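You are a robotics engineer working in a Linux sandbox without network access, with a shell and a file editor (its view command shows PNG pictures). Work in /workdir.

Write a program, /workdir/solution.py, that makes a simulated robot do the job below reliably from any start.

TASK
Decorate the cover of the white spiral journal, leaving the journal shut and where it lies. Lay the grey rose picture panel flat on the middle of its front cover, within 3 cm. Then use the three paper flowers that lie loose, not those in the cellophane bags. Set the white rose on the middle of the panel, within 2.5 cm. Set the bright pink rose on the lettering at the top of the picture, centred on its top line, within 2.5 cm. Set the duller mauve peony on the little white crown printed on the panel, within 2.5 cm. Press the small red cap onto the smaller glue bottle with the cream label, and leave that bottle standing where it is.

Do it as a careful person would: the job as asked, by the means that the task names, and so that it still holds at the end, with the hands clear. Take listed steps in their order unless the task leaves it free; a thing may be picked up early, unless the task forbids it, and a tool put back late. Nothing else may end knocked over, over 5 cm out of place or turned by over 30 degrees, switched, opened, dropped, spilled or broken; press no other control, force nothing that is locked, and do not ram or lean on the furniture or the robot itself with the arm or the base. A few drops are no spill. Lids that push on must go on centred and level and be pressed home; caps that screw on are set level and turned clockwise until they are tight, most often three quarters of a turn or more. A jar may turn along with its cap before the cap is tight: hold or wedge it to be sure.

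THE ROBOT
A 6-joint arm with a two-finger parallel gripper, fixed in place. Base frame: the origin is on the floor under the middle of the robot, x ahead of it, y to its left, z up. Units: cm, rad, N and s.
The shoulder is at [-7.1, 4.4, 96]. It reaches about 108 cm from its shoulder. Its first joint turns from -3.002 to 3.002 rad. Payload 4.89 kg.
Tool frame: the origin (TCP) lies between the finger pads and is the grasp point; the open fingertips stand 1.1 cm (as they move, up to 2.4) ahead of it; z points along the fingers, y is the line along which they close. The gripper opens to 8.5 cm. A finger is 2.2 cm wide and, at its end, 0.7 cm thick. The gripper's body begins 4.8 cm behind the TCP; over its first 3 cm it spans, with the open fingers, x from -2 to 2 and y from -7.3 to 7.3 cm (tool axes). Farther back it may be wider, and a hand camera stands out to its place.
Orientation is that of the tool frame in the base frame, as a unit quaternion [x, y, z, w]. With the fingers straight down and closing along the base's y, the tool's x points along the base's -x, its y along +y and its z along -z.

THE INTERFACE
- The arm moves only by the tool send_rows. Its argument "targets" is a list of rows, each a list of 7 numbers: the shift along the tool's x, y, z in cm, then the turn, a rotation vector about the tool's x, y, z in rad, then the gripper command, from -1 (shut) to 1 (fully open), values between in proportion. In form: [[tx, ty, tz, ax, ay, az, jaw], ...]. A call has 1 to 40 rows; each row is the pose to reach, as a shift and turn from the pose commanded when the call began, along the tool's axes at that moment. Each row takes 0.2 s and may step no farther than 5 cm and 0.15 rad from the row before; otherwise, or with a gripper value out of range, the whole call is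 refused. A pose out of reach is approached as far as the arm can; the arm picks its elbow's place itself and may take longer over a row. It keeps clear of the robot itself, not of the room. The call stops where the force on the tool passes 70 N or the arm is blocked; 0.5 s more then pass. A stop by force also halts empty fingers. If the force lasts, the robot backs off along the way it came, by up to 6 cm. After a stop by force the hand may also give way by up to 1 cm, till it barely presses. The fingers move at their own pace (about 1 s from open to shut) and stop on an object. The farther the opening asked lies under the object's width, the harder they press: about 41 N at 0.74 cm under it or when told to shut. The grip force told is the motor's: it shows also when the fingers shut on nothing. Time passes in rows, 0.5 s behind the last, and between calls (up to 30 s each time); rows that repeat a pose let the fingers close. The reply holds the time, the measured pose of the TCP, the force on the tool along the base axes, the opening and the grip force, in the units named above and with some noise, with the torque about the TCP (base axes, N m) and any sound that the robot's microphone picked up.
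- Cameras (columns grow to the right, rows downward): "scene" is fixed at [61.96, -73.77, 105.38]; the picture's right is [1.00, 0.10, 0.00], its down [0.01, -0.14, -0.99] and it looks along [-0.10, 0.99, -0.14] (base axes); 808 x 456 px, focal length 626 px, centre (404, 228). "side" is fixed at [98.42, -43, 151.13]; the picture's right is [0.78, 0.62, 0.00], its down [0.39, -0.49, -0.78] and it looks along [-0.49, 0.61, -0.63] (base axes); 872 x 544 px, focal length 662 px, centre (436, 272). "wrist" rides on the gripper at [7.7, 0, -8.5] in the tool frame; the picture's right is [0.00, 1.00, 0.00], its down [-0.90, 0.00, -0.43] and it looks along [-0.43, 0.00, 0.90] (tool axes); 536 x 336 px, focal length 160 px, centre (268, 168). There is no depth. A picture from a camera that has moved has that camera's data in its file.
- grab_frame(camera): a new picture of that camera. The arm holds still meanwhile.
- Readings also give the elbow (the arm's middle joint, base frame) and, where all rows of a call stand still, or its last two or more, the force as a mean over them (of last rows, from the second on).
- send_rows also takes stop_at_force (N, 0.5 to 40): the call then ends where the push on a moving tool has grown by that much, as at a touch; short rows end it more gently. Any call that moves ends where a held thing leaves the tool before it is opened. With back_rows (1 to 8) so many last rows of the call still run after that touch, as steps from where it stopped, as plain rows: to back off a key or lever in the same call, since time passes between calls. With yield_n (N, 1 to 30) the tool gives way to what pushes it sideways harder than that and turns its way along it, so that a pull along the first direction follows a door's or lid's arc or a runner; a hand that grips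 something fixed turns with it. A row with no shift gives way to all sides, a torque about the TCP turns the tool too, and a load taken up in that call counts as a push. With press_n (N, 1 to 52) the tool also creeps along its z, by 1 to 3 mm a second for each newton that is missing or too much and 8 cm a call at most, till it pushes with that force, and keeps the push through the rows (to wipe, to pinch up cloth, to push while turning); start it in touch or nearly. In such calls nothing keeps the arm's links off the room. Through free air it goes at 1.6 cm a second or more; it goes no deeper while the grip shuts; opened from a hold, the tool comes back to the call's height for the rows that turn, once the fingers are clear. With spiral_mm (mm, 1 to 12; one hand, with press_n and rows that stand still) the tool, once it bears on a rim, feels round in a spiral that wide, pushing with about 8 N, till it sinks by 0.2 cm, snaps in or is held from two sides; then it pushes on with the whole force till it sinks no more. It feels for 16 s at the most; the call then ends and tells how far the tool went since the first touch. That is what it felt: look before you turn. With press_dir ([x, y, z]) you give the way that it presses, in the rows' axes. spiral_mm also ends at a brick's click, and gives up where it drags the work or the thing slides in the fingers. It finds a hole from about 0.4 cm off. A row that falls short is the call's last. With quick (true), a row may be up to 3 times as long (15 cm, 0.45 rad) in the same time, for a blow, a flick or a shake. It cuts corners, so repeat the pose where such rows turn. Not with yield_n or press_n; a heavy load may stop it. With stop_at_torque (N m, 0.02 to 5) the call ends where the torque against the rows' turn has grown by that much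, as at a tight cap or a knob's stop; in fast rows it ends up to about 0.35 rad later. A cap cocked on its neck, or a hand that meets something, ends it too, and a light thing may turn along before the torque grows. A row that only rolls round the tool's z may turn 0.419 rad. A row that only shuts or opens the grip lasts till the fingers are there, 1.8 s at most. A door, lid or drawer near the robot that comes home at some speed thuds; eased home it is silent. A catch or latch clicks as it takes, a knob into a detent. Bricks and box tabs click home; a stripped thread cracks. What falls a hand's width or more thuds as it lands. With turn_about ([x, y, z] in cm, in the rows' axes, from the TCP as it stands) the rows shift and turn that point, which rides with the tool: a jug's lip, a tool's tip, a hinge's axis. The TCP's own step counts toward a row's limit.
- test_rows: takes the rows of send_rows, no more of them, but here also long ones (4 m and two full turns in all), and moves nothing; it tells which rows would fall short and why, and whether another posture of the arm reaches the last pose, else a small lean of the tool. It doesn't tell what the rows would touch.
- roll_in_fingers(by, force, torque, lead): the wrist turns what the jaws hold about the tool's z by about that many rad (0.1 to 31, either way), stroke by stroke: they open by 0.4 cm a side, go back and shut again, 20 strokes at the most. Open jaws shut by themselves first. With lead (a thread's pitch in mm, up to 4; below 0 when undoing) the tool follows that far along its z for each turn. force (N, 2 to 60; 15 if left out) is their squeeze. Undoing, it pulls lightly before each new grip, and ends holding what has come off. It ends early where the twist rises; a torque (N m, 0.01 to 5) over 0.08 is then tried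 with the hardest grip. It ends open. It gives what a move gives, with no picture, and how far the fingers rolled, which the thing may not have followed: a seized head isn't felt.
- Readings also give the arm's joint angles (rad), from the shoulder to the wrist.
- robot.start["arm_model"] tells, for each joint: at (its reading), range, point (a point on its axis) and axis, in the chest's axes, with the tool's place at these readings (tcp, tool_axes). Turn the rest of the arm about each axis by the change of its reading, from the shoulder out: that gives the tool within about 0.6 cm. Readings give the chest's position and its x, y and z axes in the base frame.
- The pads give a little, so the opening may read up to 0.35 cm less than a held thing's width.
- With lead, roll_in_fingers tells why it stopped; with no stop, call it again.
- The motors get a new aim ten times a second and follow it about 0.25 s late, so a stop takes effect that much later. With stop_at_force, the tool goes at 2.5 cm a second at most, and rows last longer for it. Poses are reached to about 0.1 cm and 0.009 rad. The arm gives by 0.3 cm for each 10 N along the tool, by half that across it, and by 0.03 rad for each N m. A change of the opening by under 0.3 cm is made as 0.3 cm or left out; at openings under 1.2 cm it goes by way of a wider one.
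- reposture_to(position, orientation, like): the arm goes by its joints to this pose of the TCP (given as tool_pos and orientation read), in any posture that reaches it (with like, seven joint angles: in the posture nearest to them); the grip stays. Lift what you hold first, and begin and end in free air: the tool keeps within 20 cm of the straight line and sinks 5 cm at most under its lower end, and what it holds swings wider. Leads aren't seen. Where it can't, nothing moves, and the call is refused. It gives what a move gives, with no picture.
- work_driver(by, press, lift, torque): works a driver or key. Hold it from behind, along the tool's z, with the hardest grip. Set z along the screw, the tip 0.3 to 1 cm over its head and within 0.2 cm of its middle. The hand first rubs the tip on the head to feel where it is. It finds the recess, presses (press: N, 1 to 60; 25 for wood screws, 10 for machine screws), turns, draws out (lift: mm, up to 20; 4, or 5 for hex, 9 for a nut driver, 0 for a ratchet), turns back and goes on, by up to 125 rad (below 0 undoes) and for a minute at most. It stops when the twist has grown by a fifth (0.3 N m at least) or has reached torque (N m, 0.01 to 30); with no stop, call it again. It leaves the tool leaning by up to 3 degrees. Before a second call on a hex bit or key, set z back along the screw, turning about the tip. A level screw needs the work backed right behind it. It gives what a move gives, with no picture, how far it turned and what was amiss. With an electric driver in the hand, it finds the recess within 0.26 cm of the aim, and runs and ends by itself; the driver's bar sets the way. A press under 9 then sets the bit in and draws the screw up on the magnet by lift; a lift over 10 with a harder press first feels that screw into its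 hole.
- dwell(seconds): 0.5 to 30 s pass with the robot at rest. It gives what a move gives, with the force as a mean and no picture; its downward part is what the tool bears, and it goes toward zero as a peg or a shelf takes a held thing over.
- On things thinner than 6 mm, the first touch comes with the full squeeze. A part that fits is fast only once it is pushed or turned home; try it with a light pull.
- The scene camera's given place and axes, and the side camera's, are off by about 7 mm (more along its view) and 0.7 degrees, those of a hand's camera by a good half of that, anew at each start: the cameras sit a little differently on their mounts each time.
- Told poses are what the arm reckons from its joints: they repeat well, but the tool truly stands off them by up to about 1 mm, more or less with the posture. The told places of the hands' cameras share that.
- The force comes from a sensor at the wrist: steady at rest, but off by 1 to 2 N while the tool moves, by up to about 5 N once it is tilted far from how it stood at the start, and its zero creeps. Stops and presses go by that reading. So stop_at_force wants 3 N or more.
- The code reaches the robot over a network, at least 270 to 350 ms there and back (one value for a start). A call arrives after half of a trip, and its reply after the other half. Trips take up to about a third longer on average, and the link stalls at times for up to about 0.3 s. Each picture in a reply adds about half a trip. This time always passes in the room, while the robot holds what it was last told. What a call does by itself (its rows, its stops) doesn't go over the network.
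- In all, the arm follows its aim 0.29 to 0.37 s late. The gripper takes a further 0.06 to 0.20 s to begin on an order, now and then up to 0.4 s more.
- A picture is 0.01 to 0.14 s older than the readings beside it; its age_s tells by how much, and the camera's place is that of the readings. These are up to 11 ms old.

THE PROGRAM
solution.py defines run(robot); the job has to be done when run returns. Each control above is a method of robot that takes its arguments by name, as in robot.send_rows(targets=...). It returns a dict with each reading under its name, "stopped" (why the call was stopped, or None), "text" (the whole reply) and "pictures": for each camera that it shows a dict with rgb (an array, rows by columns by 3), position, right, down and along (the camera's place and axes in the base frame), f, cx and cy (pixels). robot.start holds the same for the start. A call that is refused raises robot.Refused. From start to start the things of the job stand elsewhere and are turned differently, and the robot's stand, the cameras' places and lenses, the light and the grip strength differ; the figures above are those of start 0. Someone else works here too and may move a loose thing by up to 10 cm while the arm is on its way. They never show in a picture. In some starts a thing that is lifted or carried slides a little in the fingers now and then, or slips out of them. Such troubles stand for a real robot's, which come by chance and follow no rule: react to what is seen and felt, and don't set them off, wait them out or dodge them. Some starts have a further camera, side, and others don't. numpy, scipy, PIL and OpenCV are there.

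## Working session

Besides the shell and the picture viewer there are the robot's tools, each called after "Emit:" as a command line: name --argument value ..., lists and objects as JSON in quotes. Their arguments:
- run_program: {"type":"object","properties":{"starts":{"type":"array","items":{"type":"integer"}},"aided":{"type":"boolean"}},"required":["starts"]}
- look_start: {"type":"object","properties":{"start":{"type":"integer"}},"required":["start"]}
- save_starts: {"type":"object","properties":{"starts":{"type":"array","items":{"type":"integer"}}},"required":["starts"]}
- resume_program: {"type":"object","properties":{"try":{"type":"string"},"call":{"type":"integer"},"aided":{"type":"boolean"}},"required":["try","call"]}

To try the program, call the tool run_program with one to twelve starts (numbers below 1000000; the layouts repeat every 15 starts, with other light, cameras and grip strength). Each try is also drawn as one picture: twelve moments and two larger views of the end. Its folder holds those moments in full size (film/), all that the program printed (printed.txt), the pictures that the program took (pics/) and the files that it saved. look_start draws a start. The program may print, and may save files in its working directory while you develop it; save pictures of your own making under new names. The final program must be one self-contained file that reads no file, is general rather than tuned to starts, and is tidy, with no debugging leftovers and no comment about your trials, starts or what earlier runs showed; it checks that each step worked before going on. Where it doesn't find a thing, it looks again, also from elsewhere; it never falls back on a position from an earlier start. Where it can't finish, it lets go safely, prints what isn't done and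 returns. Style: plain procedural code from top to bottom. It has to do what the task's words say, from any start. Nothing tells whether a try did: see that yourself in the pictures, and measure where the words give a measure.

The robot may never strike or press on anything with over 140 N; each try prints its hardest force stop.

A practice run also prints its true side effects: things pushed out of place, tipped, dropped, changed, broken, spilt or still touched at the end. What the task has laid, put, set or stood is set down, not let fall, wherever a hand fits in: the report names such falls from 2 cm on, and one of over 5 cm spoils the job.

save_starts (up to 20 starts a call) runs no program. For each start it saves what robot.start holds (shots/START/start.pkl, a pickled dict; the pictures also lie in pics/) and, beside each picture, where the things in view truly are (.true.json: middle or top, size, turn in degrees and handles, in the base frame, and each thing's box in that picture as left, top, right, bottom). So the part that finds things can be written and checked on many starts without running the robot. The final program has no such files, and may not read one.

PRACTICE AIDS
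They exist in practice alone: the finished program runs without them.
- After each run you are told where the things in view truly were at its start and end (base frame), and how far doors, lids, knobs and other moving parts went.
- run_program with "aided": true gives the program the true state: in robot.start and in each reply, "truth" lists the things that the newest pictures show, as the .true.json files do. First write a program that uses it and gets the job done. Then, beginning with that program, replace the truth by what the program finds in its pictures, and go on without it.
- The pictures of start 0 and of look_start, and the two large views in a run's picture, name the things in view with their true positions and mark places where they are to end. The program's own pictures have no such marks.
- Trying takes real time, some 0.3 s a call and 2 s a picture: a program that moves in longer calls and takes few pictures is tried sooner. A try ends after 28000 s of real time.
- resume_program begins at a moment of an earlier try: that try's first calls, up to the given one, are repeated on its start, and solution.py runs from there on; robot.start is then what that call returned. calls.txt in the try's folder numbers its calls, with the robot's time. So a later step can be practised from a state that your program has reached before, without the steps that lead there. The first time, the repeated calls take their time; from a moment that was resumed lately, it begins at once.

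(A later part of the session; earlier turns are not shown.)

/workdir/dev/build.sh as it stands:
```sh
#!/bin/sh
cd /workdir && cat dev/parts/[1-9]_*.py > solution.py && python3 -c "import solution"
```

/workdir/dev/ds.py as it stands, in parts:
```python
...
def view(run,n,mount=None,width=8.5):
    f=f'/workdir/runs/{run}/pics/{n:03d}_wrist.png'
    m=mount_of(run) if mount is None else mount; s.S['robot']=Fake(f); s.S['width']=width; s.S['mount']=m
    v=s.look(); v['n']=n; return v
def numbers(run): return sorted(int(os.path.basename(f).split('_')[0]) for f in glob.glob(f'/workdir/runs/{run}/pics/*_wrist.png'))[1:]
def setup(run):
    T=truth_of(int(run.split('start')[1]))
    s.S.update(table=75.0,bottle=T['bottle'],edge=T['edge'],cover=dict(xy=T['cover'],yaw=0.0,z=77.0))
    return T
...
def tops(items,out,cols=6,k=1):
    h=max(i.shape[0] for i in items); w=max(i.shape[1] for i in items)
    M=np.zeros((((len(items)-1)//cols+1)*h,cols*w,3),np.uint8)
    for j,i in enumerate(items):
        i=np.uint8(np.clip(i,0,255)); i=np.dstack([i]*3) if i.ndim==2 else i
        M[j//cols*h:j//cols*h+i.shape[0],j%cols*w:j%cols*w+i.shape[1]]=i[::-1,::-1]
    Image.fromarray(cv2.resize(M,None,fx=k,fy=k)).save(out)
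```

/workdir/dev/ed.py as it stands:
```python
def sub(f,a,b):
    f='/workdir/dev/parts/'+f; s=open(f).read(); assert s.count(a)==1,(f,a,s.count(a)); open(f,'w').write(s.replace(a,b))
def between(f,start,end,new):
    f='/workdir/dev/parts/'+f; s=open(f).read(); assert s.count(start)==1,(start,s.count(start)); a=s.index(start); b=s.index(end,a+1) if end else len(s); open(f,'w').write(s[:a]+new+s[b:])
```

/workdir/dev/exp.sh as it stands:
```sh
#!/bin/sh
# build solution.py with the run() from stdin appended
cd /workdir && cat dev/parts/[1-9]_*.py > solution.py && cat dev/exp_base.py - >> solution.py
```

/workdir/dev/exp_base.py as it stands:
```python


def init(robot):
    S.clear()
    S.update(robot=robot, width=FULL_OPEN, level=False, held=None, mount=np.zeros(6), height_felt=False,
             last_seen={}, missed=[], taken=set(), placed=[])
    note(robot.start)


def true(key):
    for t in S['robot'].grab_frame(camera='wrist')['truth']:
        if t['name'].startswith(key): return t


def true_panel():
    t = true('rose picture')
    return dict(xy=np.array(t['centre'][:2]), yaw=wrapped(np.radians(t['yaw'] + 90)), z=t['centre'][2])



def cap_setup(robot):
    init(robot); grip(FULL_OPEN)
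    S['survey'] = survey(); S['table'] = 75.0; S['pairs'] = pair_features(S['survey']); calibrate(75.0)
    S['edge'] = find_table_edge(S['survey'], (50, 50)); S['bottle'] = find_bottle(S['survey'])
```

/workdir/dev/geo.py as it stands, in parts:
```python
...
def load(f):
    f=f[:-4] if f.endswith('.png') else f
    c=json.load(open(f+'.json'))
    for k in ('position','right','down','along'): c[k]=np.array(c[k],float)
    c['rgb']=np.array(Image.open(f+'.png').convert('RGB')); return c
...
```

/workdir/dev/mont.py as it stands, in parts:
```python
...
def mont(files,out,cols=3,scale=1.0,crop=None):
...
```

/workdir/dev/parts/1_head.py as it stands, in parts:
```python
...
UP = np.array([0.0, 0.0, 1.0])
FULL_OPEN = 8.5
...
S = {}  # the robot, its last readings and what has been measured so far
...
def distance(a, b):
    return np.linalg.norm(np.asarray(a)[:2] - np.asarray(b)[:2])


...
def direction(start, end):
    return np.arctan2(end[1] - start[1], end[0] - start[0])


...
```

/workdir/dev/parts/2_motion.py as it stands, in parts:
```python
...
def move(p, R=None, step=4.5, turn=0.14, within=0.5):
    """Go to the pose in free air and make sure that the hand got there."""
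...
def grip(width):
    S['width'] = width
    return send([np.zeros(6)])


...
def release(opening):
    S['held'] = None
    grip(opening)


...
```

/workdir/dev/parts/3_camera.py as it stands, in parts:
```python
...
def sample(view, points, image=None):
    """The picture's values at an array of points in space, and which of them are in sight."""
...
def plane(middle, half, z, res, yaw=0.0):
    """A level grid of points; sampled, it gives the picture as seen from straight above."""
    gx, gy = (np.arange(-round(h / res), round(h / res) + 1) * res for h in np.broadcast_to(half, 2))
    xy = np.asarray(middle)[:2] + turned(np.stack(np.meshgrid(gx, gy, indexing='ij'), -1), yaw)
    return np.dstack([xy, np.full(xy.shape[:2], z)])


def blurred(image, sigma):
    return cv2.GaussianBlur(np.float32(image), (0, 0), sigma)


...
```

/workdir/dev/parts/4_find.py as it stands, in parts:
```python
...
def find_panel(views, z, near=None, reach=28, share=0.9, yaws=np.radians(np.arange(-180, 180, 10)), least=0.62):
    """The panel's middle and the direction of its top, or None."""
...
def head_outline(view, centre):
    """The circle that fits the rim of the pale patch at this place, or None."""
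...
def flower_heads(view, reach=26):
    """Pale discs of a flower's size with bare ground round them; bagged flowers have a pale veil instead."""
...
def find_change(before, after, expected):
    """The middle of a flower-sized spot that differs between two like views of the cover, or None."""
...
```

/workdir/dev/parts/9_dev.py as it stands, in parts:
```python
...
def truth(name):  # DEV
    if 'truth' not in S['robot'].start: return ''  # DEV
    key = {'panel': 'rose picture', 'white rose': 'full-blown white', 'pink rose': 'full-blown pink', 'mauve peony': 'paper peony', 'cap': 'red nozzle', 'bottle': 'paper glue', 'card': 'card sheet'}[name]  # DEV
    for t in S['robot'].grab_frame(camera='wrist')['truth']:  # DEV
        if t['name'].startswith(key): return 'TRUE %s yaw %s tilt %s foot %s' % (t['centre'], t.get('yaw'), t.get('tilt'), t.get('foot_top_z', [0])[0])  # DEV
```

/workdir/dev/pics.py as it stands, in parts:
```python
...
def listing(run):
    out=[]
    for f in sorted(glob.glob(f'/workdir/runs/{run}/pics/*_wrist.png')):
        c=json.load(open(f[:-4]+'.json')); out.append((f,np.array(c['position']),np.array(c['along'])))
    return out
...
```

```bash
cd /workdir/dev; cat pics.py mont.py; python3 - <<'E'
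import json,glob,os
for run in ('067_start2017',):
    for f in sorted(glob.glob('/workdir/runs/%s/pics/*.json'%run)):
        if 'true' in f: continue
        d=json.load(open(f)); print(os.path.basename(f)[:-5], [round(v) for v in d['position']], end='; ')
E
```

```text
import glob,json,sys,numpy as np
def listing(run):
    out=[]
    for f in sorted(glob.glob(f'/workdir/runs/{run}/pics/*_wrist.png')):
        c=json.load(open(f[:-4]+'.json')); out.append((f,np.array(c['position']),np.array(c['along'])))
    return out
if __name__=='__main__':
    print(' | '.join('%s %.0f,%.0f,%.0f'%(f.split('/')[-1][:-10],*p) for f,p,a in listing(sys.argv[1])))
import sys,glob
from PIL import Image, ImageDraw
def mont(files,out,cols=3,scale=1.0,crop=None):
    ims=[Image.open(f).convert('RGB') for f in files]
    if crop: ims=[i.crop(crop) for i in ims]
    ims=[i.resize((int(i.width*scale),int(i.height*scale)),Image.LANCZOS) for i in ims]
    w=max(i.width for i in ims);h=max(i.height for i in ims)
    M=Image.new('RGB',(cols*w,((len(ims)+cols-1)//cols)*h))
    for k,i in enumerate(ims):
        ImageDraw.Draw(i).text((3,3),files[k].split('/')[-1],fill=(255,255,0))
        M.paste(i,((k%cols)*w,(k//cols)*h))
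    M.save(out)
if __name__=='__main__':
    mont(sys.argv[4:],sys.argv[1],int(sys.argv[2]),float(sys.argv[3]))
000_scene [56, -67, 130]; 000_side [37, 99, 144]; 000_wrist [19, 34, 117]; 006_wrist [30, 0, 119]; 009_wrist [50, 12, 116]; 011_wrist [47, 13, 114]; 014_wrist [35, 48, 117]; 016_wrist [55, 35, 112]; 020_wrist [68, 44, 109]; 023_wrist [72, 36, 105]; 025_wrist [74, 18, 104]; 032_wrist [96, 24, 102]; 036_wrist [39, 55, 103]; 043_wrist [36, 55, 86]; 050_wrist [29, 55, 103]; 100_wrist [96, 24, 102]; 106_wrist [80, 36, 99]; 109_wrist [78, 31, 89]; 111_wrist [78, 31, 87]; 141_wrist [96, 24, 102]; 147_wrist [80, 39, 98]; 150_wrist [86, 33, 89]; 152_wrist [86, 33, 87]; 183_wrist [96, 24, 102]; 189_wrist [87, 37, 95]; 192_wrist [89, 31, 88]; 194_wrist [89, 31, 86]; 220_wrist [96, 24, 102]; 225_wrist [26, 19, 102]; 228_wrist [33, 5, 102]; 230_wrist [24, 9, 102]; 234_wrist [47, -13, 99]; 237_wrist [42, -4, 99]; 239_wrist [41, -4, 90]; 241_wrist [41, -4, 86]; 253_wrist [24, 9, 99]; 261_wrist [33, 6, 107]; 263_wrist [24, 9, 107]; 
```

```bash
cd /workdir/dev; python3 - <<'E'
from mont import mont
mont(['/workdir/runs/067_start2017/pics/%s_wrist.png'%k for k in ('100','141','183','220')],'m.png',2,2.4,(160,0,380,170))
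E
```

```text
(no output)
```

View /workdir/dev/m.png

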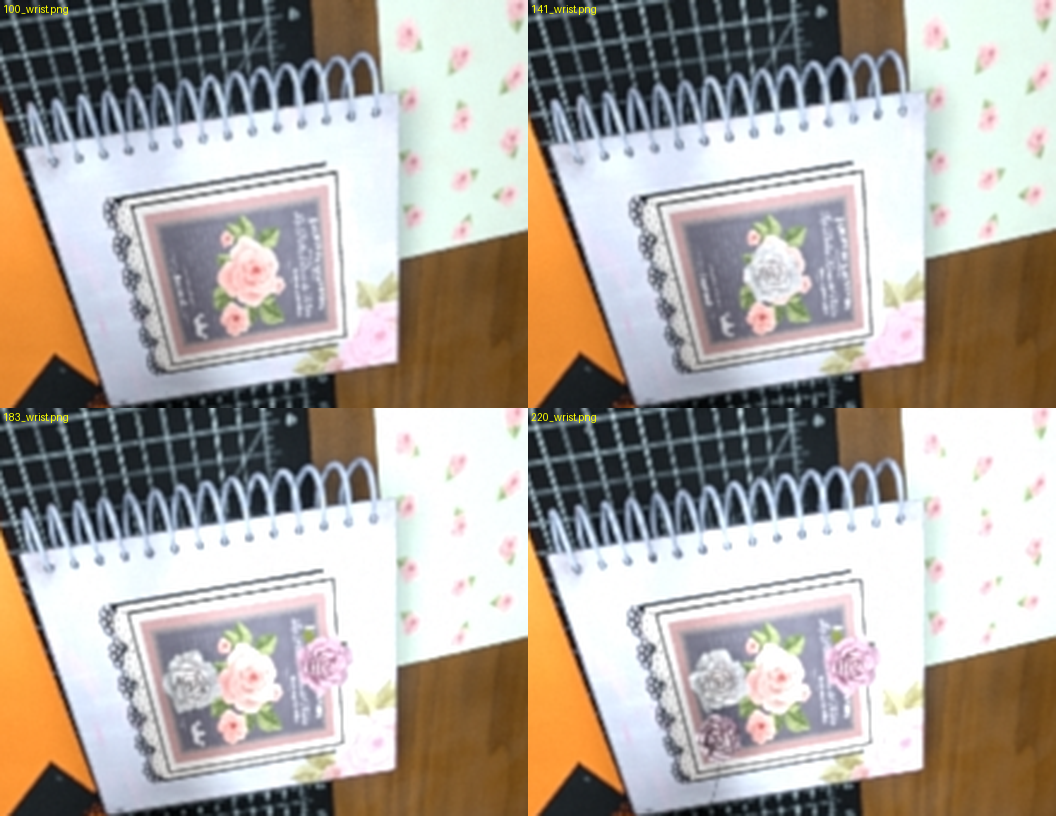

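```bash
cd /workdir/dev; sed -n '152,183p' ../runs/067_start2017/calls.txt | awk '{printf "%s:%s:%s ", $1,$2,substr($4,1,1)}'; echo; python3 - <<'E'
from mont import mont
mont(['/workdir/runs/067_start2017/pics/%s_wrist.png'%k for k in ('147','150')],'m.png',2,1.2)
E
```

```text
152:273.9:g 153:276.6:s 154:277.7:s 155:281.8:s 156:283.1:s 157:283.4:g 158:285.9:s 159:287.5:s 160:287.8:g 161:289.3:s 162:289.6:g 163:291.3:s 164:292.6:s 165:293.9:s 166:295.2:s 167:296.5:s 168:297.8:s 169:299.1:s 170:300.8:s 171:302.1:s 172:303.4:s 173:304.7:s 174:306.0:s 175:309.2:s 176:311.4:s 177:312.9:s 178:314.2:s 179:315.5:s 180:316.8:s 181:318.7:s 182:320.2:s 183:323.0:s 
```

View /workdir/dev/m.png

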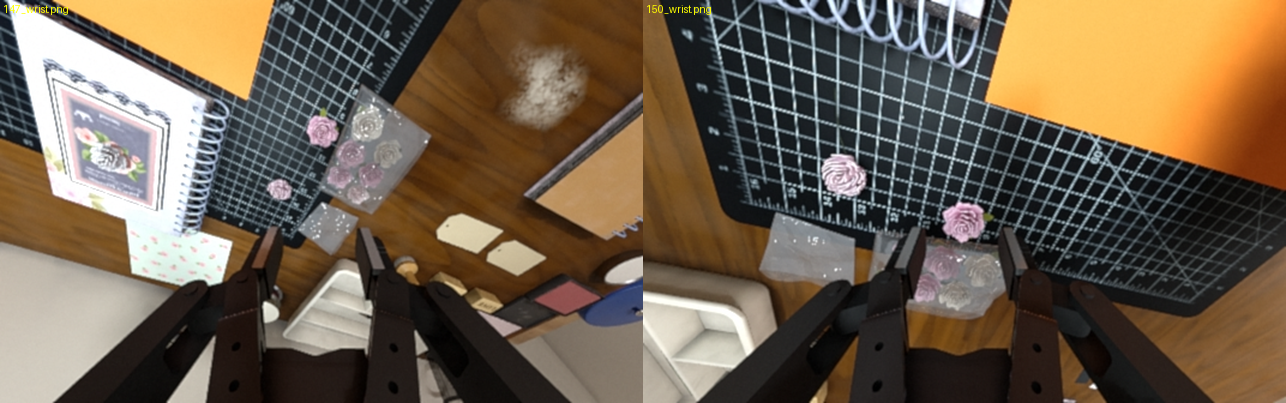

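```bash
cd /workdir/dev; sed -n '183,194p' ../runs/067_start2017/calls.txt | awk '{printf "%s:%s:%s ", $1,$2,substr($4,1,1)}'; sh exp.sh <<'E'
def run(robot):
    init(robot)
    print(S['p'], S['reply']['gripper_width'], np.degrees(direction(S['R'][:, 0], [0, 0])), S['R'][:, 2].round(2), truth('white rose'), truth('pink rose'))
E
```

```text
183:323.0:s 184:325.6:s 185:326.7:s 186:327.1:g 187:329.4:s 188:330.6:s 189:334.7:s 190:335.1:g 191:338.3:s 192:341.2:s 193:341.5:g 194:344.6:s 
```

Emit:
resume_program --try "067_start2017" --call 180 --aided true

```text
start 2017: the program ran to its end; ended at 318 s after 2 calls; force stops 0; side effects: none; picture: runs/068_start2017/film.png
truly, at the start (base frame, cm): rose picture panel middle [40.1, 54.9, 75.1], turned -90.0 degrees; front of the white journal top [96.0, 21.2, 77.0], turned -90.0 degrees; full-blown white paper rose middle [82.9, 37.5, 76.0], turned -90.0 degrees; full-blown pink paper rose middle [83.7, 40.8, 76.0], turned -90.0 degrees; back of the picture panel, along its top edge top [45.5, 54.9, 75.0], turned 90.0 degrees; paper peony middle [92.4, 37.4, 76.0], turned -90.0 degrees; lower right corner of the picture panel top [36.5, 52.1, 75.1], turned -90.0 degrees; paper glue bottle middle [31.0, 13.0, 80.6], turned -178.0 degrees
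truly, at the end (base frame, cm): rose picture panel middle [96.2, 21.5, 77.1], turned -89.0 degrees; front of the white journal top [96.0, 21.2, 77.0], turned -90.0 degrees; full-blown white paper rose middle [93.6, 22.1, 78.0], turned -129.0 degrees; full-blown pink paper rose middle [101.4, 21.8, 78.0], turned 180.0 degrees; back of the picture panel, along its top edge top [101.6, 21.5, 77.0], turned 91.0 degrees; paper peony middle [91.9, 17.3, 78.0], turned -122.0 degrees; lower right corner of the picture panel top [92.6, 18.6, 77.2], turned -89.0 degrees; paper glue bottle middle [31.0, 13.0, 80.6], turned -178.0 degrees; white journal cover middle [96.0, 22.0, 76.9], turned to -0.0 degrees (shut 0.0, open 180.0); first chipboard page of the white journal middle [96.0, 22.2, 76.7], turned to -0.0 degrees (shut 0.0, open 180.0); second chipboard page of the white journal middle [96.0, 22.2, 76.5], turned to -0.0 degrees (shut 0.0, open 180.0); third chipboard page of the white journal middle [96.0, 22.2, 76.3], turned to -0.0 degrees (shut 0.0, open 180.0); fourth chipboard page of the white journal middle [96.0, 22.2, 76.2], turned to -0.0 degrees (shut 0.0, open 180.0); fifth chipboard page of the white journal middle [96.0, 22.2, 76.0], turned to -0.0 degrees (shut 0.0, open 180.0); sixth chipboard page of the white journal middle [96.0, 22.2, 75.8], turned to -0.0 degrees (shut 0.0, open 180.0); seventh chipboard page of the white journal middle [96.0, 22.2, 75.7], turned to -0.0 degrees (shut 0.0, open 180.0)
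truly, parts that move: white journal cover turns from 0 (shut) to 180 (open) degrees: -0 at the start, -0 to -0 on the way, -0 at the end; first chipboard page of the white journal turns from 0 (shut) to 180 (open) degrees: -0 at the start, -0 to -0 on the way, -0 at the end; second chipboard page of the white journal turns from 0 (shut) to 180 (open) degrees: -0 at the start, -0 to -0 on the way, -0 at the end; third chipboard page of the white journal turns from 0 (shut) to 180 (open) degrees: -0 at the start, -0 to -0 on the way, -0 at the end; fourth chipboard page of the white journal turns from 0 (shut) to 180 (open) degrees: -0 at the start, -0 to -0 on the way, -0 at the end; fifth chipboard page of the white journal turns from 0 (shut) to 180 (open) degrees: -0 at the start, -0 to -0 on the way, -0 at the end; sixth chipboard page of the white journal turns from 0 (shut) to 180 (open) degrees: -0 at the start, -0 to -0 on the way, -0 at the end; seventh chipboard page of the white journal turns from 0 (shut) to 180 (open) degrees: -0 at the start, -0 to -0 on the way, -0 at the end
[93.3  18.92 83.93] 3.81 40.85694844462269 [ 0.  0. -1.] TRUE [93.6, 22.1, 78.0] yaw -129.0 tilt 0 foot 77.2 TRUE [101.4, 21.8, 78.0] yaw 180.0 tilt 0 foot 77.2
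```

```bash
cd /workdir/dev; sed -n '112,152p' ../runs/067_start2017/calls.txt | awk '{printf "%s:%s:%s ", $1,$2,substr($4,1,1)}'; sh exp.sh <<'E'
def run(robot):
    init(robot); S['width'] = 2.86
    def tell(k): print(k, S['p'], S['reply']['gripper_width'], round(np.degrees(direction(S['R'][:, 0], [0, 0]))), S['R'][:, 2].round(2), truth('white rose'), truth('pink rose'))
    tell('start')
E
```

```text
112:214.1:s 113:215.2:s 114:215.5:g 115:218.0:s 116:219.3:s 117:223.5:s 118:224.6:s 119:224.9:g 120:228.0:s 121:229.6:s 122:229.9:g 123:231.4:s 124:231.7:g 125:233.4:s 126:234.8:s 127:236.1:s 128:237.4:s 129:238.7:s 130:240.1:s 131:241.4:s 132:243.0:s 133:244.3:s 134:245.6:s 135:246.9:s 136:248.2:s 137:249.7:s 138:251.1:s 139:254.3:s 140:255.6:s 141:257.0:s 142:258.3:s 143:259.8:s 144:261.1:s 145:262.5:s 146:264.0:s 147:265.9:s 148:267.5:s 149:271.2:s 150:272.4:s 151:273.5:s 152:273.9:g 
```

```bash
cd /workdir/dev; sh exp.sh <<'E'
def run(robot):
    init(robot); S['width'] = 2.86
    def tell(k): dev(k, S['p'], S['reply']['gripper_width'], round(np.degrees(direction(S['R'][:, 0], [0, 0]))), S['R'][:, 2].round(2), truth('white rose'), truth('pink rose'))
    tell('start')
    release(4.16); tell('released')
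    move(S['p'] + 3 * UP, step=1.5); tell('up')
    grip(FULL_OPEN); tell('open')
E
```

```text
(no output)
```

Emit:
resume_program --try "067_start2017" --call 145 --aided true

```text
start 2017: the program ran to its end; ended at 271 s after 11 calls; force stops 0; side effects: none; picture: runs/069_start2017/film.png
truly, at the start (base frame, cm): rose picture panel middle [40.1, 54.9, 75.1], turned -90.0 degrees; front of the white journal top [96.0, 21.2, 77.0], turned -90.0 degrees; full-blown white paper rose middle [82.9, 37.5, 76.0], turned -90.0 degrees; full-blown pink paper rose middle [83.7, 40.8, 76.0], turned -90.0 degrees; back of the picture panel, along its top edge top [45.5, 54.9, 75.0], turned 90.0 degrees; paper peony middle [92.4, 37.4, 76.0], turned -90.0 degrees; lower right corner of the picture panel top [36.5, 52.1, 75.1], turned -90.0 degrees; paper glue bottle middle [31.0, 13.0, 80.6], turned -178.0 degrees
truly, at the end (base frame, cm): rose picture panel middle [96.2, 21.5, 77.1], turned -89.0 degrees; front of the white journal top [96.0, 21.2, 77.0], turned -90.0 degrees; full-blown white paper rose middle [93.6, 21.9, 78.0], turned -129.0 degrees; full-blown pink paper rose middle [101.4, 21.8, 78.0], turned 180.0 degrees; back of the picture panel, along its top edge top [101.6, 21.5, 77.0], turned 91.0 degrees; paper peony middle [92.4, 37.4, 76.0], turned -90.0 degrees; lower right corner of the picture panel top [92.6, 18.6, 77.2], turned -89.0 degrees; paper glue bottle middle [31.0, 13.0, 80.6], turned -178.0 degrees; white journal cover middle [96.0, 22.0, 76.9], turned to -0.0 degrees (shut 0.0, open 180.0); first chipboard page of the white journal middle [96.0, 22.2, 76.7], turned to -0.0 degrees (shut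 0.0, open 180.0); second chipboard page of the white journal middle [96.0, 22.2, 76.5], turned to -0.0 degrees (shut 0.0, open 180.0); third chipboard page of the white journal middle [96.0, 22.2, 76.3], turned to -0.0 degrees (shut 0.0, open 180.0); fourth chipboard page of the white journal middle [96.0, 22.2, 76.2], turned to -0.0 degrees (shut 0.0, open 180.0); fifth chipboard page of the white journal middle [96.0, 22.2, 76.0], turned to -0.0 degrees (shut 0.0, open 180.0); sixth chipboard page of the white journal middle [96.0, 22.2, 75.8], turned to -0.0 degrees (shut 0.0, open 180.0); seventh chipboard page of the white journal middle [96.0, 22.2, 75.7], turned to -0.0 degrees (shut 0.0, open 180.0)
truly, parts that move: white journal cover turns from 0 (shut) to 180 (open) degrees: -0 at the start, -0 to -0 on the way, -0 at the end; first chipboard page of the white journal turns from 0 (shut) to 180 (open) degrees: -0 at the start, -0 to -0 on the way, -0 at the end; second chipboard page of the white journal turns from 0 (shut) to 180 (open) degrees: -0 at the start, -0 to -0 on the way, -0 at the end; third chipboard page of the white journal turns from 0 (shut) to 180 (open) degrees: -0 at the start, -0 to -0 on the way, -0 at the end; fourth chipboard page of the white journal turns from 0 (shut) to 180 (open) degrees: -0 at the start, -0 to -0 on the way, -0 at the end; fifth chipboard page of the white journal turns from 0 (shut) to 180 (open) degrees: -0 at the start, -0 to -0 on the way, -0 at the end; sixth chipboard page of the white journal turns from 0 (shut) to 180 (open) degrees: -0 at the start, -0 to -0 on the way, -0 at the end; seventh chipboard page of the white journal turns from 0 (shut) to 180 (open) degrees: -0 at the start, -0 to -0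 on the way, -0 at the end
```

```bash
cd /workdir/runs; cat $(ls | tail -1)/dev.txt
```

```text
  262 start [100.46  21.25  80.61] 4.17 13 [ 0.29  0.07 -0.95] TRUE [96.6, 21.5, 78.0] yaw -129.0 tilt 0 foot 77.2 TRUE [101.4, 21.8, 78.0] yaw 180.0 tilt 0 foot 77.2
  265 released [100.46  21.25  80.61] 4.17 13 [ 0.29  0.07 -0.95] TRUE [96.6, 21.5, 78.0] yaw -129.0 tilt 0 foot 77.2 TRUE [101.4, 21.8, 78.0] yaw 180.0 tilt 0 foot 77.2
  267 up [100.44  21.23  83.6 ] 4.17 13 [ 0.29  0.07 -0.95] TRUE [93.6, 21.9, 78.0] yaw -129.0 tilt 0 foot 77.2 TRUE [101.4, 21.8, 78.0] yaw 180.0 tilt 0 foot 77.2
  270 open [100.45  21.23  83.6 ] 8.47 13 [ 0.29  0.07 -0.95] TRUE [93.6, 21.9, 78.0] yaw -129.0 tilt 0 foot 77.2 TRUE [101.4, 21.8, 78.0] yaw 180.0 tilt 0 foot 77.2
```

```bash
cd /workdir/dev; python3 pics.py 067_start2013 | cut -c1-900; cat ds.py | head -60
```

```text
000 34,36,116 | 006 30,0,119 | 008 49,12,116 | 011 47,13,114 | 013 35,48,117 | 016 55,35,111 | 020 68,44,109 | 022 72,36,105 | 025 73,18,104 | 032 95,29,102 | 036 43,58,103 | 043 40,58,86 | 050 29,58,103 | 057 28,58,86 | 064 29,58,103 | 113 95,29,102 | 119 79,40,98 | 122 78,37,89 | 124 78,37,86 | 179 95,29,102 | 182 83,28,108 | 185 86,18,108 | 189 30,0,119 | 191 49,12,117 | 194 46,13,114 | 196 35,48,117 | 198 55,35,112 | 201 68,44,109 | 204 72,36,105 | 206 73,18,104 | 210 34,-6,116 | 212 53,6,113 | 215 50,7,111 | 217 39,42,114 | 219 59,29,108 | 222 72,38,105 | 225 76,30,102 | 227 78,12,101 | 232 95,29,102 | 235 83,28,108 | 238 86,18,108 | 242 30,-0,119 | 244 49,12,116 | 246 46,13,114 | 248 35,48,117 | 251 55,35,111 | 254 68,44,108 | 256 72,36,105 | 258 74,18,104 | 263 34,-6,115 | 265 54,6,113 | 267 50,7,111 | 269 39,42,114 | 271 59,29,108 | 275 72,38,106 | 277 76,30,102 | 279 78,12,101 |
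"""offline data: views of a run with the run's own calibration"""
import sys,glob,json,re,pickle,os
sys.path.insert(0,'/workdir'); sys.path.insert(0,'/workdir/dev')
import numpy as np,cv2
from PIL import Image
from scipy.spatial.transform import Rotation
import solution as s
s.dev=lambda *a: None
def truth_of(start):
    T={}
    for f in glob.glob(f'/workdir/shots/{start%15}/pics/*.true.json'):
        for t in json.load(open(f))['things']: T[t['name']]=t
    g=lambda k:[t for n,t in T.items() if n.startswith(k)][0]
    out={}
    for name,k in {'panel':'rose picture','white rose':'full-blown white','pink rose':'full-blown pink','mauve peony':'paper peony','cap':'red nozzle','bottle':'paper glue'}.items():
        try: out[name]=np.array(g(k)['centre'][:2])
        except IndexError: out[name]=None
    out['mauve peony']=out['mauve peony']+[0,1.85]
    out['cover']=np.array(g('front of the white')['top'][:2])+[0,0.85]
    out['edge']=23.0 if out['cover'][0]<93 else 28.0
    return out
def mount_of(run):
    f=f'/workdir/dev/mounts/{run}.npy'
    if not os.path.exists(f):
        os.makedirs('/workdir/dev/mounts',exist_ok=True)
        s.S['survey']=[view(run,n,np.zeros(6)) for n in numbers(run)[:8]]; s.S['table']=75.0
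        s.S['pairs']=s.pair_features(s.S['survey']); s.calibrate(75.02); np.save(f,s.S['mount']); s.S['table']=75.0
    return np.load(f)
class Fake:
    def __init__(s,f): s.f=f
    def grab_frame(s,camera):
        c=json.load(open(s.f[:-4]+'.json')); c['rgb']=np.array(Image.open(s.f).convert('RGB')); return {'pictures':{'wrist':c}}
def view(run,n,mount=None,width=8.5):
    f=f'/workdir/runs/{run}/pics/{n:03d}_wrist.png'
    m=mount_of(run) if mount is None else mount; s.S['robot']=Fake(f); s.S['width']=width; s.S['mount']=m
    v=s.look(); v['n']=n; return v
def numbers(run): return sorted(int(os.path.basename(f).split('_')[0]) for f in glob.glob(f'/workdir/runs/{run}/pics/*_wrist.png'))[1:]
def setup(run):
    T=truth_of(int(run.split('start')[1]))
    s.S.update(table=75.0,bottle=T['bottle'],edge=T['edge'],cover=dict(xy=T['cover'],yaw=0.0,z=77.0))
    return T
def survey(run): return [view(run,n) for n in numbers(run)[:8]]
def tops(items,out,cols=6,k=1):
    h=max(i.shape[0] for i in items); w=max(i.shape[1] for i in items)
    M=np.zeros((((len(items)-1)//cols+1)*h,cols*w,3),np.uint8)
    for j,i in enumerate(items):
        i=np.uint8(np.clip(i,0,255)); i=np.dstack([i]*3) if i.ndim==2 else i
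        M[j//cols*h:j//cols*h+i.shape[0],j%cols*w:j%cols*w+i.shape[1]]=i[::-1,::-1]
    Image.fromarray(cv2.resize(M,None,fx=k,fy=k)).save(out)
```

```bash
cd /workdir/dev; sh build.sh; python3 - <<'E'
from ds import *
run='067_start2013'; setup(run)
ims=[]
for n in (182,185,201,204,206,222,225,227):
    v=view(run,n)
    h=s.head_outline(v,np.array([88.8,40.3]))
    print(n, h and {k:np.round(x,2).tolist() for k,x in h.items()}, [(x['name'],x['xy'].round(1).tolist()) for x in s.flower_heads(v)])
    ims.append(s.sample(v,s.plane([88.8,40.3],7,75.9,0.06))[0])
tops(ims,'m.png',4)
E
```

```text
Traceback (most recent call last):
numpy._core._exceptions._UFuncOutputCastingError: Cannot cast ufunc 'multiply' output from dtype('float64') to dtype('bool') with casting rule 'same_kind'

During handling of the above exception, another exception occurred:

Traceback (most recent call last):
  File "<stdin>", line 7, in <module>
numpy._core._exceptions._UFuncOutputCastingError: Cannot cast ufunc 'multiply' output from dtype('float64') to dtype('bool') with casting rule 'same_kind'
```

View /workdir/dev/m.png

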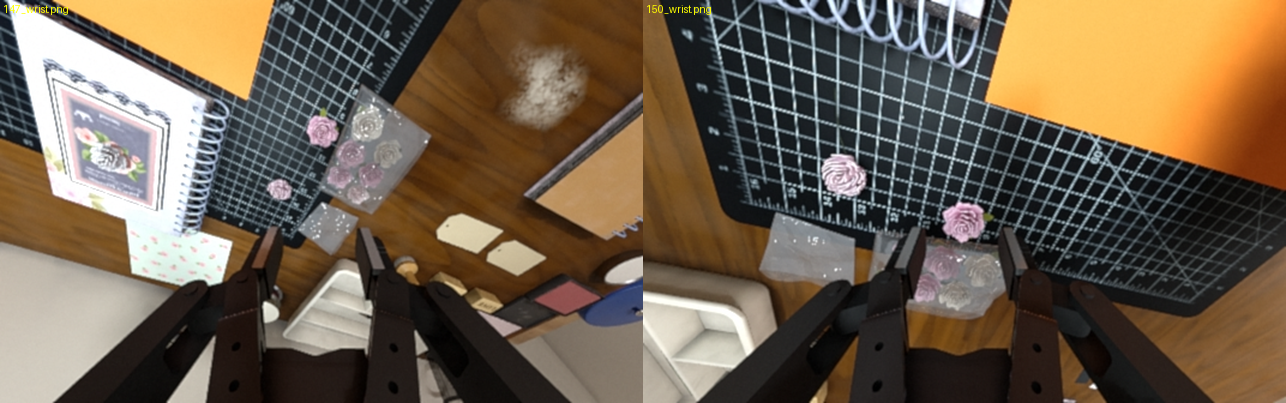

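```bash
cd /workdir/dev; python3 - <<'E'
from ds import *
run='067_start2013'; setup(run)
ims=[]
for n in (179,182,201,204,206,222,225,227):
    v=view(run,n)
    h=s.head_outline(v,np.array([88.8,40.3]))
    print(n, h and {k:np.round(np.float64(x),2).tolist() for k,x in h.items()}, [(x['name'],x['xy'].round(1).tolist()) for x in s.flower_heads(v)])
    ims.append(s.sample(v,s.plane([88.8,40.3],7,75.9,0.06))[0])
tops(ims,'m.png',4)
E
```

```text
179 {'xy': [88.74, 40.16], 'radius': 1.9, 'roundness': 0.0, 'tint': 0.81, 'pale': 0.0, 'veil': 0.23} [('white rose', [99.6, 10.1])]
182 {'xy': [88.97, 40.2], 'radius': 1.95, 'roundness': 0.88, 'tint': 0.82, 'pale': 0.0, 'veil': 0.3} [('pink rose', [83.6, 45.6])]
201 {'xy': [88.93, 40.16], 'radius': 1.92, 'roundness': 0.91, 'tint': 0.84, 'pale': 0.0, 'veil': 0.35} [('mauve peony', [68.6, 45.8]), ('pink rose', [83.6, 45.7])]
204 {'xy': [89.02, 40.16], 'radius': 1.94, 'roundness': 0.97, 'tint': 0.83, 'pale': 0.0, 'veil': 0.37} [('mauve peony', [68.6, 45.9]), ('pink rose', [83.7, 45.7])]
206 {'xy': [88.99, 40.28], 'radius': 1.87, 'roundness': 0.88, 'tint': 0.87, 'pale': 0.0, 'veil': 0.21} []
222 {'xy': [88.94, 40.19], 'radius': 1.92, 'roundness': 0.94, 'tint': 0.82, 'pale': 0.0, 'veil': 0.38} [('mauve peony', [68.6, 45.9]), ('pink rose', [83.6, 45.7])]
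225 {'xy': [89.01, 40.2], 'radius': 1.94, 'roundness': 0.97, 'tint': 0.84, 'pale': 0.0, 'veil': 0.3} [('mauve peony', [68.5, 46.0]), ('pink rose', [83.6, 45.6])]
227 {'xy': [88.95, 40.26], 'radius': 1.76, 'roundness': 0.78, 'tint': 0.9, 'pale': 0.0, 'veil': 0.16} [('white rose', [91.8, 5.8])]
```

View /workdir/dev/m.png

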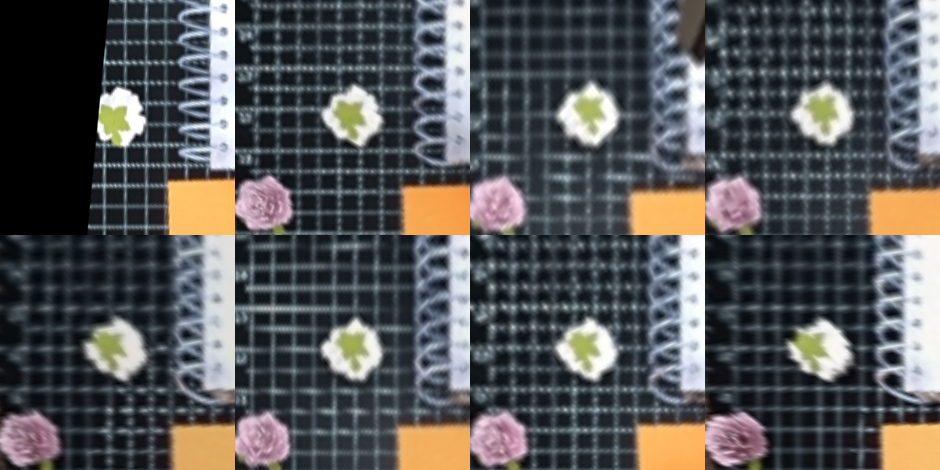

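```bash
cd /workdir/dev; python3 - <<'E'
from ed import *
between('4_find.py','def find_change(before, after, expected):','# ---------------------------------------------------------------- finding the cap','''def find_changes(grid, old, new, seen, count):
    """The middles of up to so many flower-sized spots that differ between two pictures of the grid."""
    def shade_and_hue(image):
        red, green, blue = np.moveaxis(blurred(np.minimum(image, brightest - np.maximum(gain, 0)), 2.5), 2, 0)
        return np.dstack([(red + green + blue) / 0.6, (red - green) / 0.07, (blue - green) / 0.09])

    old, new, brightest = np.log(np.float32(old) + 20), np.log(np.float32(new) + 20), np.log(272)
    gain = np.median((new - old)[seen & (np.maximum(old, new).max(2) < brightest - 0.08)], 0)
    old, new, slack = shade_and_hue(old), shade_and_hue(new - gain), np.ones((3, 3))
    change = np.maximum(new - cv2.dilate(old, slack), 0) + np.maximum(cv2.erode(old, slack) - new, 0)
    change = np.clip(np.linalg.norm(change, axis=2) - 0.15, 0, 0.6) / 0.6 * seen
    points, spots, gaps = grid[..., :2], [], np.full((1, *seen.shape), np.inf)
    for _ in range(count):
        rest = ndimage.gaussian_filter(change * (gaps.min(0) > 2), 11, mode='constant')
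        dev('  change %.2f' % rest.max())  # DEV
        if rest.max() < 0.22:
            break
        spots.append(points[np.unravel_index(rest.argmax(), rest.shape)])
        for _ in range(15):  # neighbours share out the change between them
            gaps = np.array([np.linalg.norm(points - spot, axis=2) for spot in spots])
            shares = change * (gaps == gaps.min(0)) * np.clip(2.3 - gaps, 0, 0.8)
            spots = [np.average(points, (0, 1), share) for share in shares]
    return spots


''')
E
sh build.sh; cat > t12.py <<'E'
from ds import *
import pics
log=[]
s.dev=lambda *a: log.append(a)
runs=[r for r in sorted(os.listdir('/workdir/runs')) if r[:3] in sys.argv[1:]]
for run in runs:
    T=setup(run); L=pics.listing(run); nums=numbers(run)
    pos={int(os.path.basename(f).split('_')[0]):p for f,p,a in L}
    ref=pos[nums[8]]
    cv=[n for n in nums[9:] if np.linalg.norm(pos[n]-ref)<1.2]
    out=[]; bare=None; k=0
    for n in cv:
        v=view(run,n); log.clear()
        p=s.find_panel([v],77.1,T['cover'],9,0.6,least=0.3); sc=float(log[-1][0].split()[1])
        if p is None: continue
        if bare is None or (sc>0.8 and k==0 and s.distance(p['xy'],P['xy'])>0.5):
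            if sc>0.7: bare,P=v,p; out.append('bare %.2f'%sc)
            continue
        grid=s.plane(T['cover'],(9.7,7.2),77.8,0.1); (o,seen),(w,_)=s.sample(bare,grid),s.sample(v,grid); log.clear()
        sp=s.find_changes(grid,o,w,seen,4); k+=len(sp)
        last='%.2f/%.1f '%(sc,s.distance(p['xy'],P['xy']))+' '.join('(%.1f,%.1f)'%tuple(x-P['xy']) for x in sp)+' '+','.join(l[0].split()[1][1:] for l in log)
        out.append(last)
    print(run[9:],out[0],'|',out[1].split(' ',1)[1],'|',out[-1])
E
python3 t12.py 060 066 067
```

```text
2000 bare 0.79 | (0.4,0.0) .70,.01 | 0.73/0.0 (4.7,0.2) (0.4,0.0) (-2.9,-2.3) .73,.71,.52,.06
2001 bare 0.83 | (0.1,0.0) .42,.01 | 0.78/0.0 (4.9,0.4) (0.1,0.1) (-3.2,-2.2) .72,.52,.44,.04
2002 bare 0.82 | (0.2,0.1) .66,.01 | 0.76/0.0 (4.8,0.3) (0.1,0.1) (-3.4,-2.7) .72,.64,.46,.05
2003 bare 0.82 | (0.0,-0.1) .55,.01 | 0.77/0.0 (4.8,0.3) (0.1,-0.0) (-3.2,-2.3) .71,.62,.44,.04
2004 bare 0.82 | (0.3,-0.0) .61,.01 | 0.78/0.0 (4.9,0.4) (0.3,-0.0) (-3.0,-2.2) .73,.63,.52,.05
2005 bare 0.82 | (0.3,0.1) .62,.02 | 0.77/0.0 (4.8,0.4) (0.3,0.1) (-3.3,-2.3) .73,.62,.46,.06
2006 bare 0.78 | (0.1,0.0) .64,.03 | 0.73/0.0 (4.8,0.5) (0.1,0.0) (-3.6,-2.5) .73,.65,.50,.05
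2007 bare 0.79 | (0.3,-0.1) .69,.02 | 0.76/0.0 (4.7,0.1) (0.3,-0.0) (-3.2,-2.3) .73,.70,.46,.05
2008 bare 0.79 |  .03 | 0.76/0.0 (4.8,0.3) (0.3,0.0) (-3.2,-2.3) .72,.68,.50,.04
2009 bare 0.82 | (0.2,0.2) .62,.03 | 0.78/0.0 (4.7,0.2) (0.2,0.2) (-3.1,-2.2) .73,.63,.46,.05Traceback (most recent call last):
  File "/workdir/dev/t12.py", line 23, in <module>
    print(run[9:],out[0],'|',out[1].split(' ',1)[1],'|',out[-1])
                             ~~~^^^
IndexError: list index out of range
```

```bash
cd /workdir/dev; python3 pics.py 066_start2010 | cut -c150-520; sed -i 's/ref=pos\[nums\[8\]\]/ref=pos[nums[8]]\n    if int(run[9:]) in range(2000,2010): continue/; s/<1.2\]/<4.5]/' t12.py; sed -i 's/^    print(run\[9:\]/    if len(out)>1: print(run[9:]/' t12.py; python3 t12.py 066 067 052
```

```text
0,29,102 | 036 36,59,103 | 043 33,59,86 | 050 24,59,103 | 057 22,59,86 | 064 24,59,103 | 113 91,29,102 | 119 74,40,99 | 122 73,36,89 | 124 73,36,87 | 153 91,29,102 | 159 75,44,99 | 162 78,38,89 | 164 78,38,86 | 191 91,29,101 | 196 56,41,99 | 200 52,38,89 | 202 52,38,87 | 228 91,29,102 | 232 30,19,103 | 236 36,5,102 | 238 28,10,102 | 242 38,-6,99 | 244 48,-6,99 | 246 48
1000 bare 0.82 | (0.4,-0.1) .64,.02 | 0.77/0.0 (5.3,0.4) (0.4,-0.1) (-3.0,-2.3) .75,.66,.46,.09
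1012 bare 0.81 | (0.0,-0.1) .49,.04 | 0.77/0.0 (5.0,0.2) (-3.5,-2.4) (0.0,-0.1) .72,.50,.49,.04
1020 bare 0.78 | (0.3,0.1) .67,.01 | 0.72/0.0 (4.7,0.4) (0.4,0.1) (-3.1,-2.4) .73,.70,.52,.05
1027 bare 0.80 | (0.1,-0.1) .50,.03 | 0.76/0.0 (4.7,0.5) (0.1,-0.1) (-3.3,-2.6) .69,.50,.45,.05
1034 bare 0.84 | (-3.0,3.7) .53,.05 | 0.81/0.0 (4.7,1.0) (0.2,0.1) (-3.3,-2.4) .72,.47,.44,.04
29 bare 0.83 | (0.4,0.1) .62,.06 | 0.79/0.1 (4.7,0.2) (0.4,0.1) (-3.0,-2.1) .74,.63,.52,.09
2010 bare 0.78 | (0.1,0.1) .64,.01 | 0.73/0.0 (4.5,0.6) (0.1,0.1) (-3.0,-2.3) .70,.65,.51,.03
2011 bare 0.82 | (0.5,-0.0) .65,.04 | 0.77/0.0 (4.8,0.5) (0.4,-0.0) (-3.2,-2.4) .72,.66,.46,.09
2012 bare 0.77 | (0.2,0.1) .65,.03 | 0.74/0.0 (4.8,0.3) (0.3,0.1) (-3.2,-2.3) .70,.67,.51,.06
2013 bare 0.83 |  .01 | 0.79/0.0 (4.6,0.2) (-3.1,-2.1) .73,.49,.05
2014 bare 0.81 | (0.2,-0.0) .49,.05 | 0.78/0.0 (4.7,0.3) (-3.1,-2.1) (0.2,-0.0) .69,.51,.49,.05
2015 bare 0.78 | (0.2,0.0) .70,.03 | 0.74/0.0 (4.7,0.2) (0.2,0.0) (-3.2,-2.2) .72,.70,.48,.05
2016 bare 0.81 | (0.2,0.0) .64,.05 | 0.76/0.0 (4.9,0.4) (0.2,0.0) (-3.1,-2.3) .73,.65,.50,.05
2017 bare 0.83 | (0.2,0.1) .64,.01 | 0.70/0.0 (5.0,0.5) (-2.7,0.8) (-3.2,-2.4) .71,.70,.46,.04
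2018 bare 0.82 | (0.1,0.0) .66,.02 | 0.78/0.0 (4.8,0.3) (0.1,0.1) (-3.1,-2.2) .74,.68,.49,.05
2019 bare 0.82 | (0.1,-0.0) .50,.05 | 0.77/0.0 (5.0,0.3) (-3.2,-2.3) (-0.0,-0.0) .67,.46,.40,.04
```

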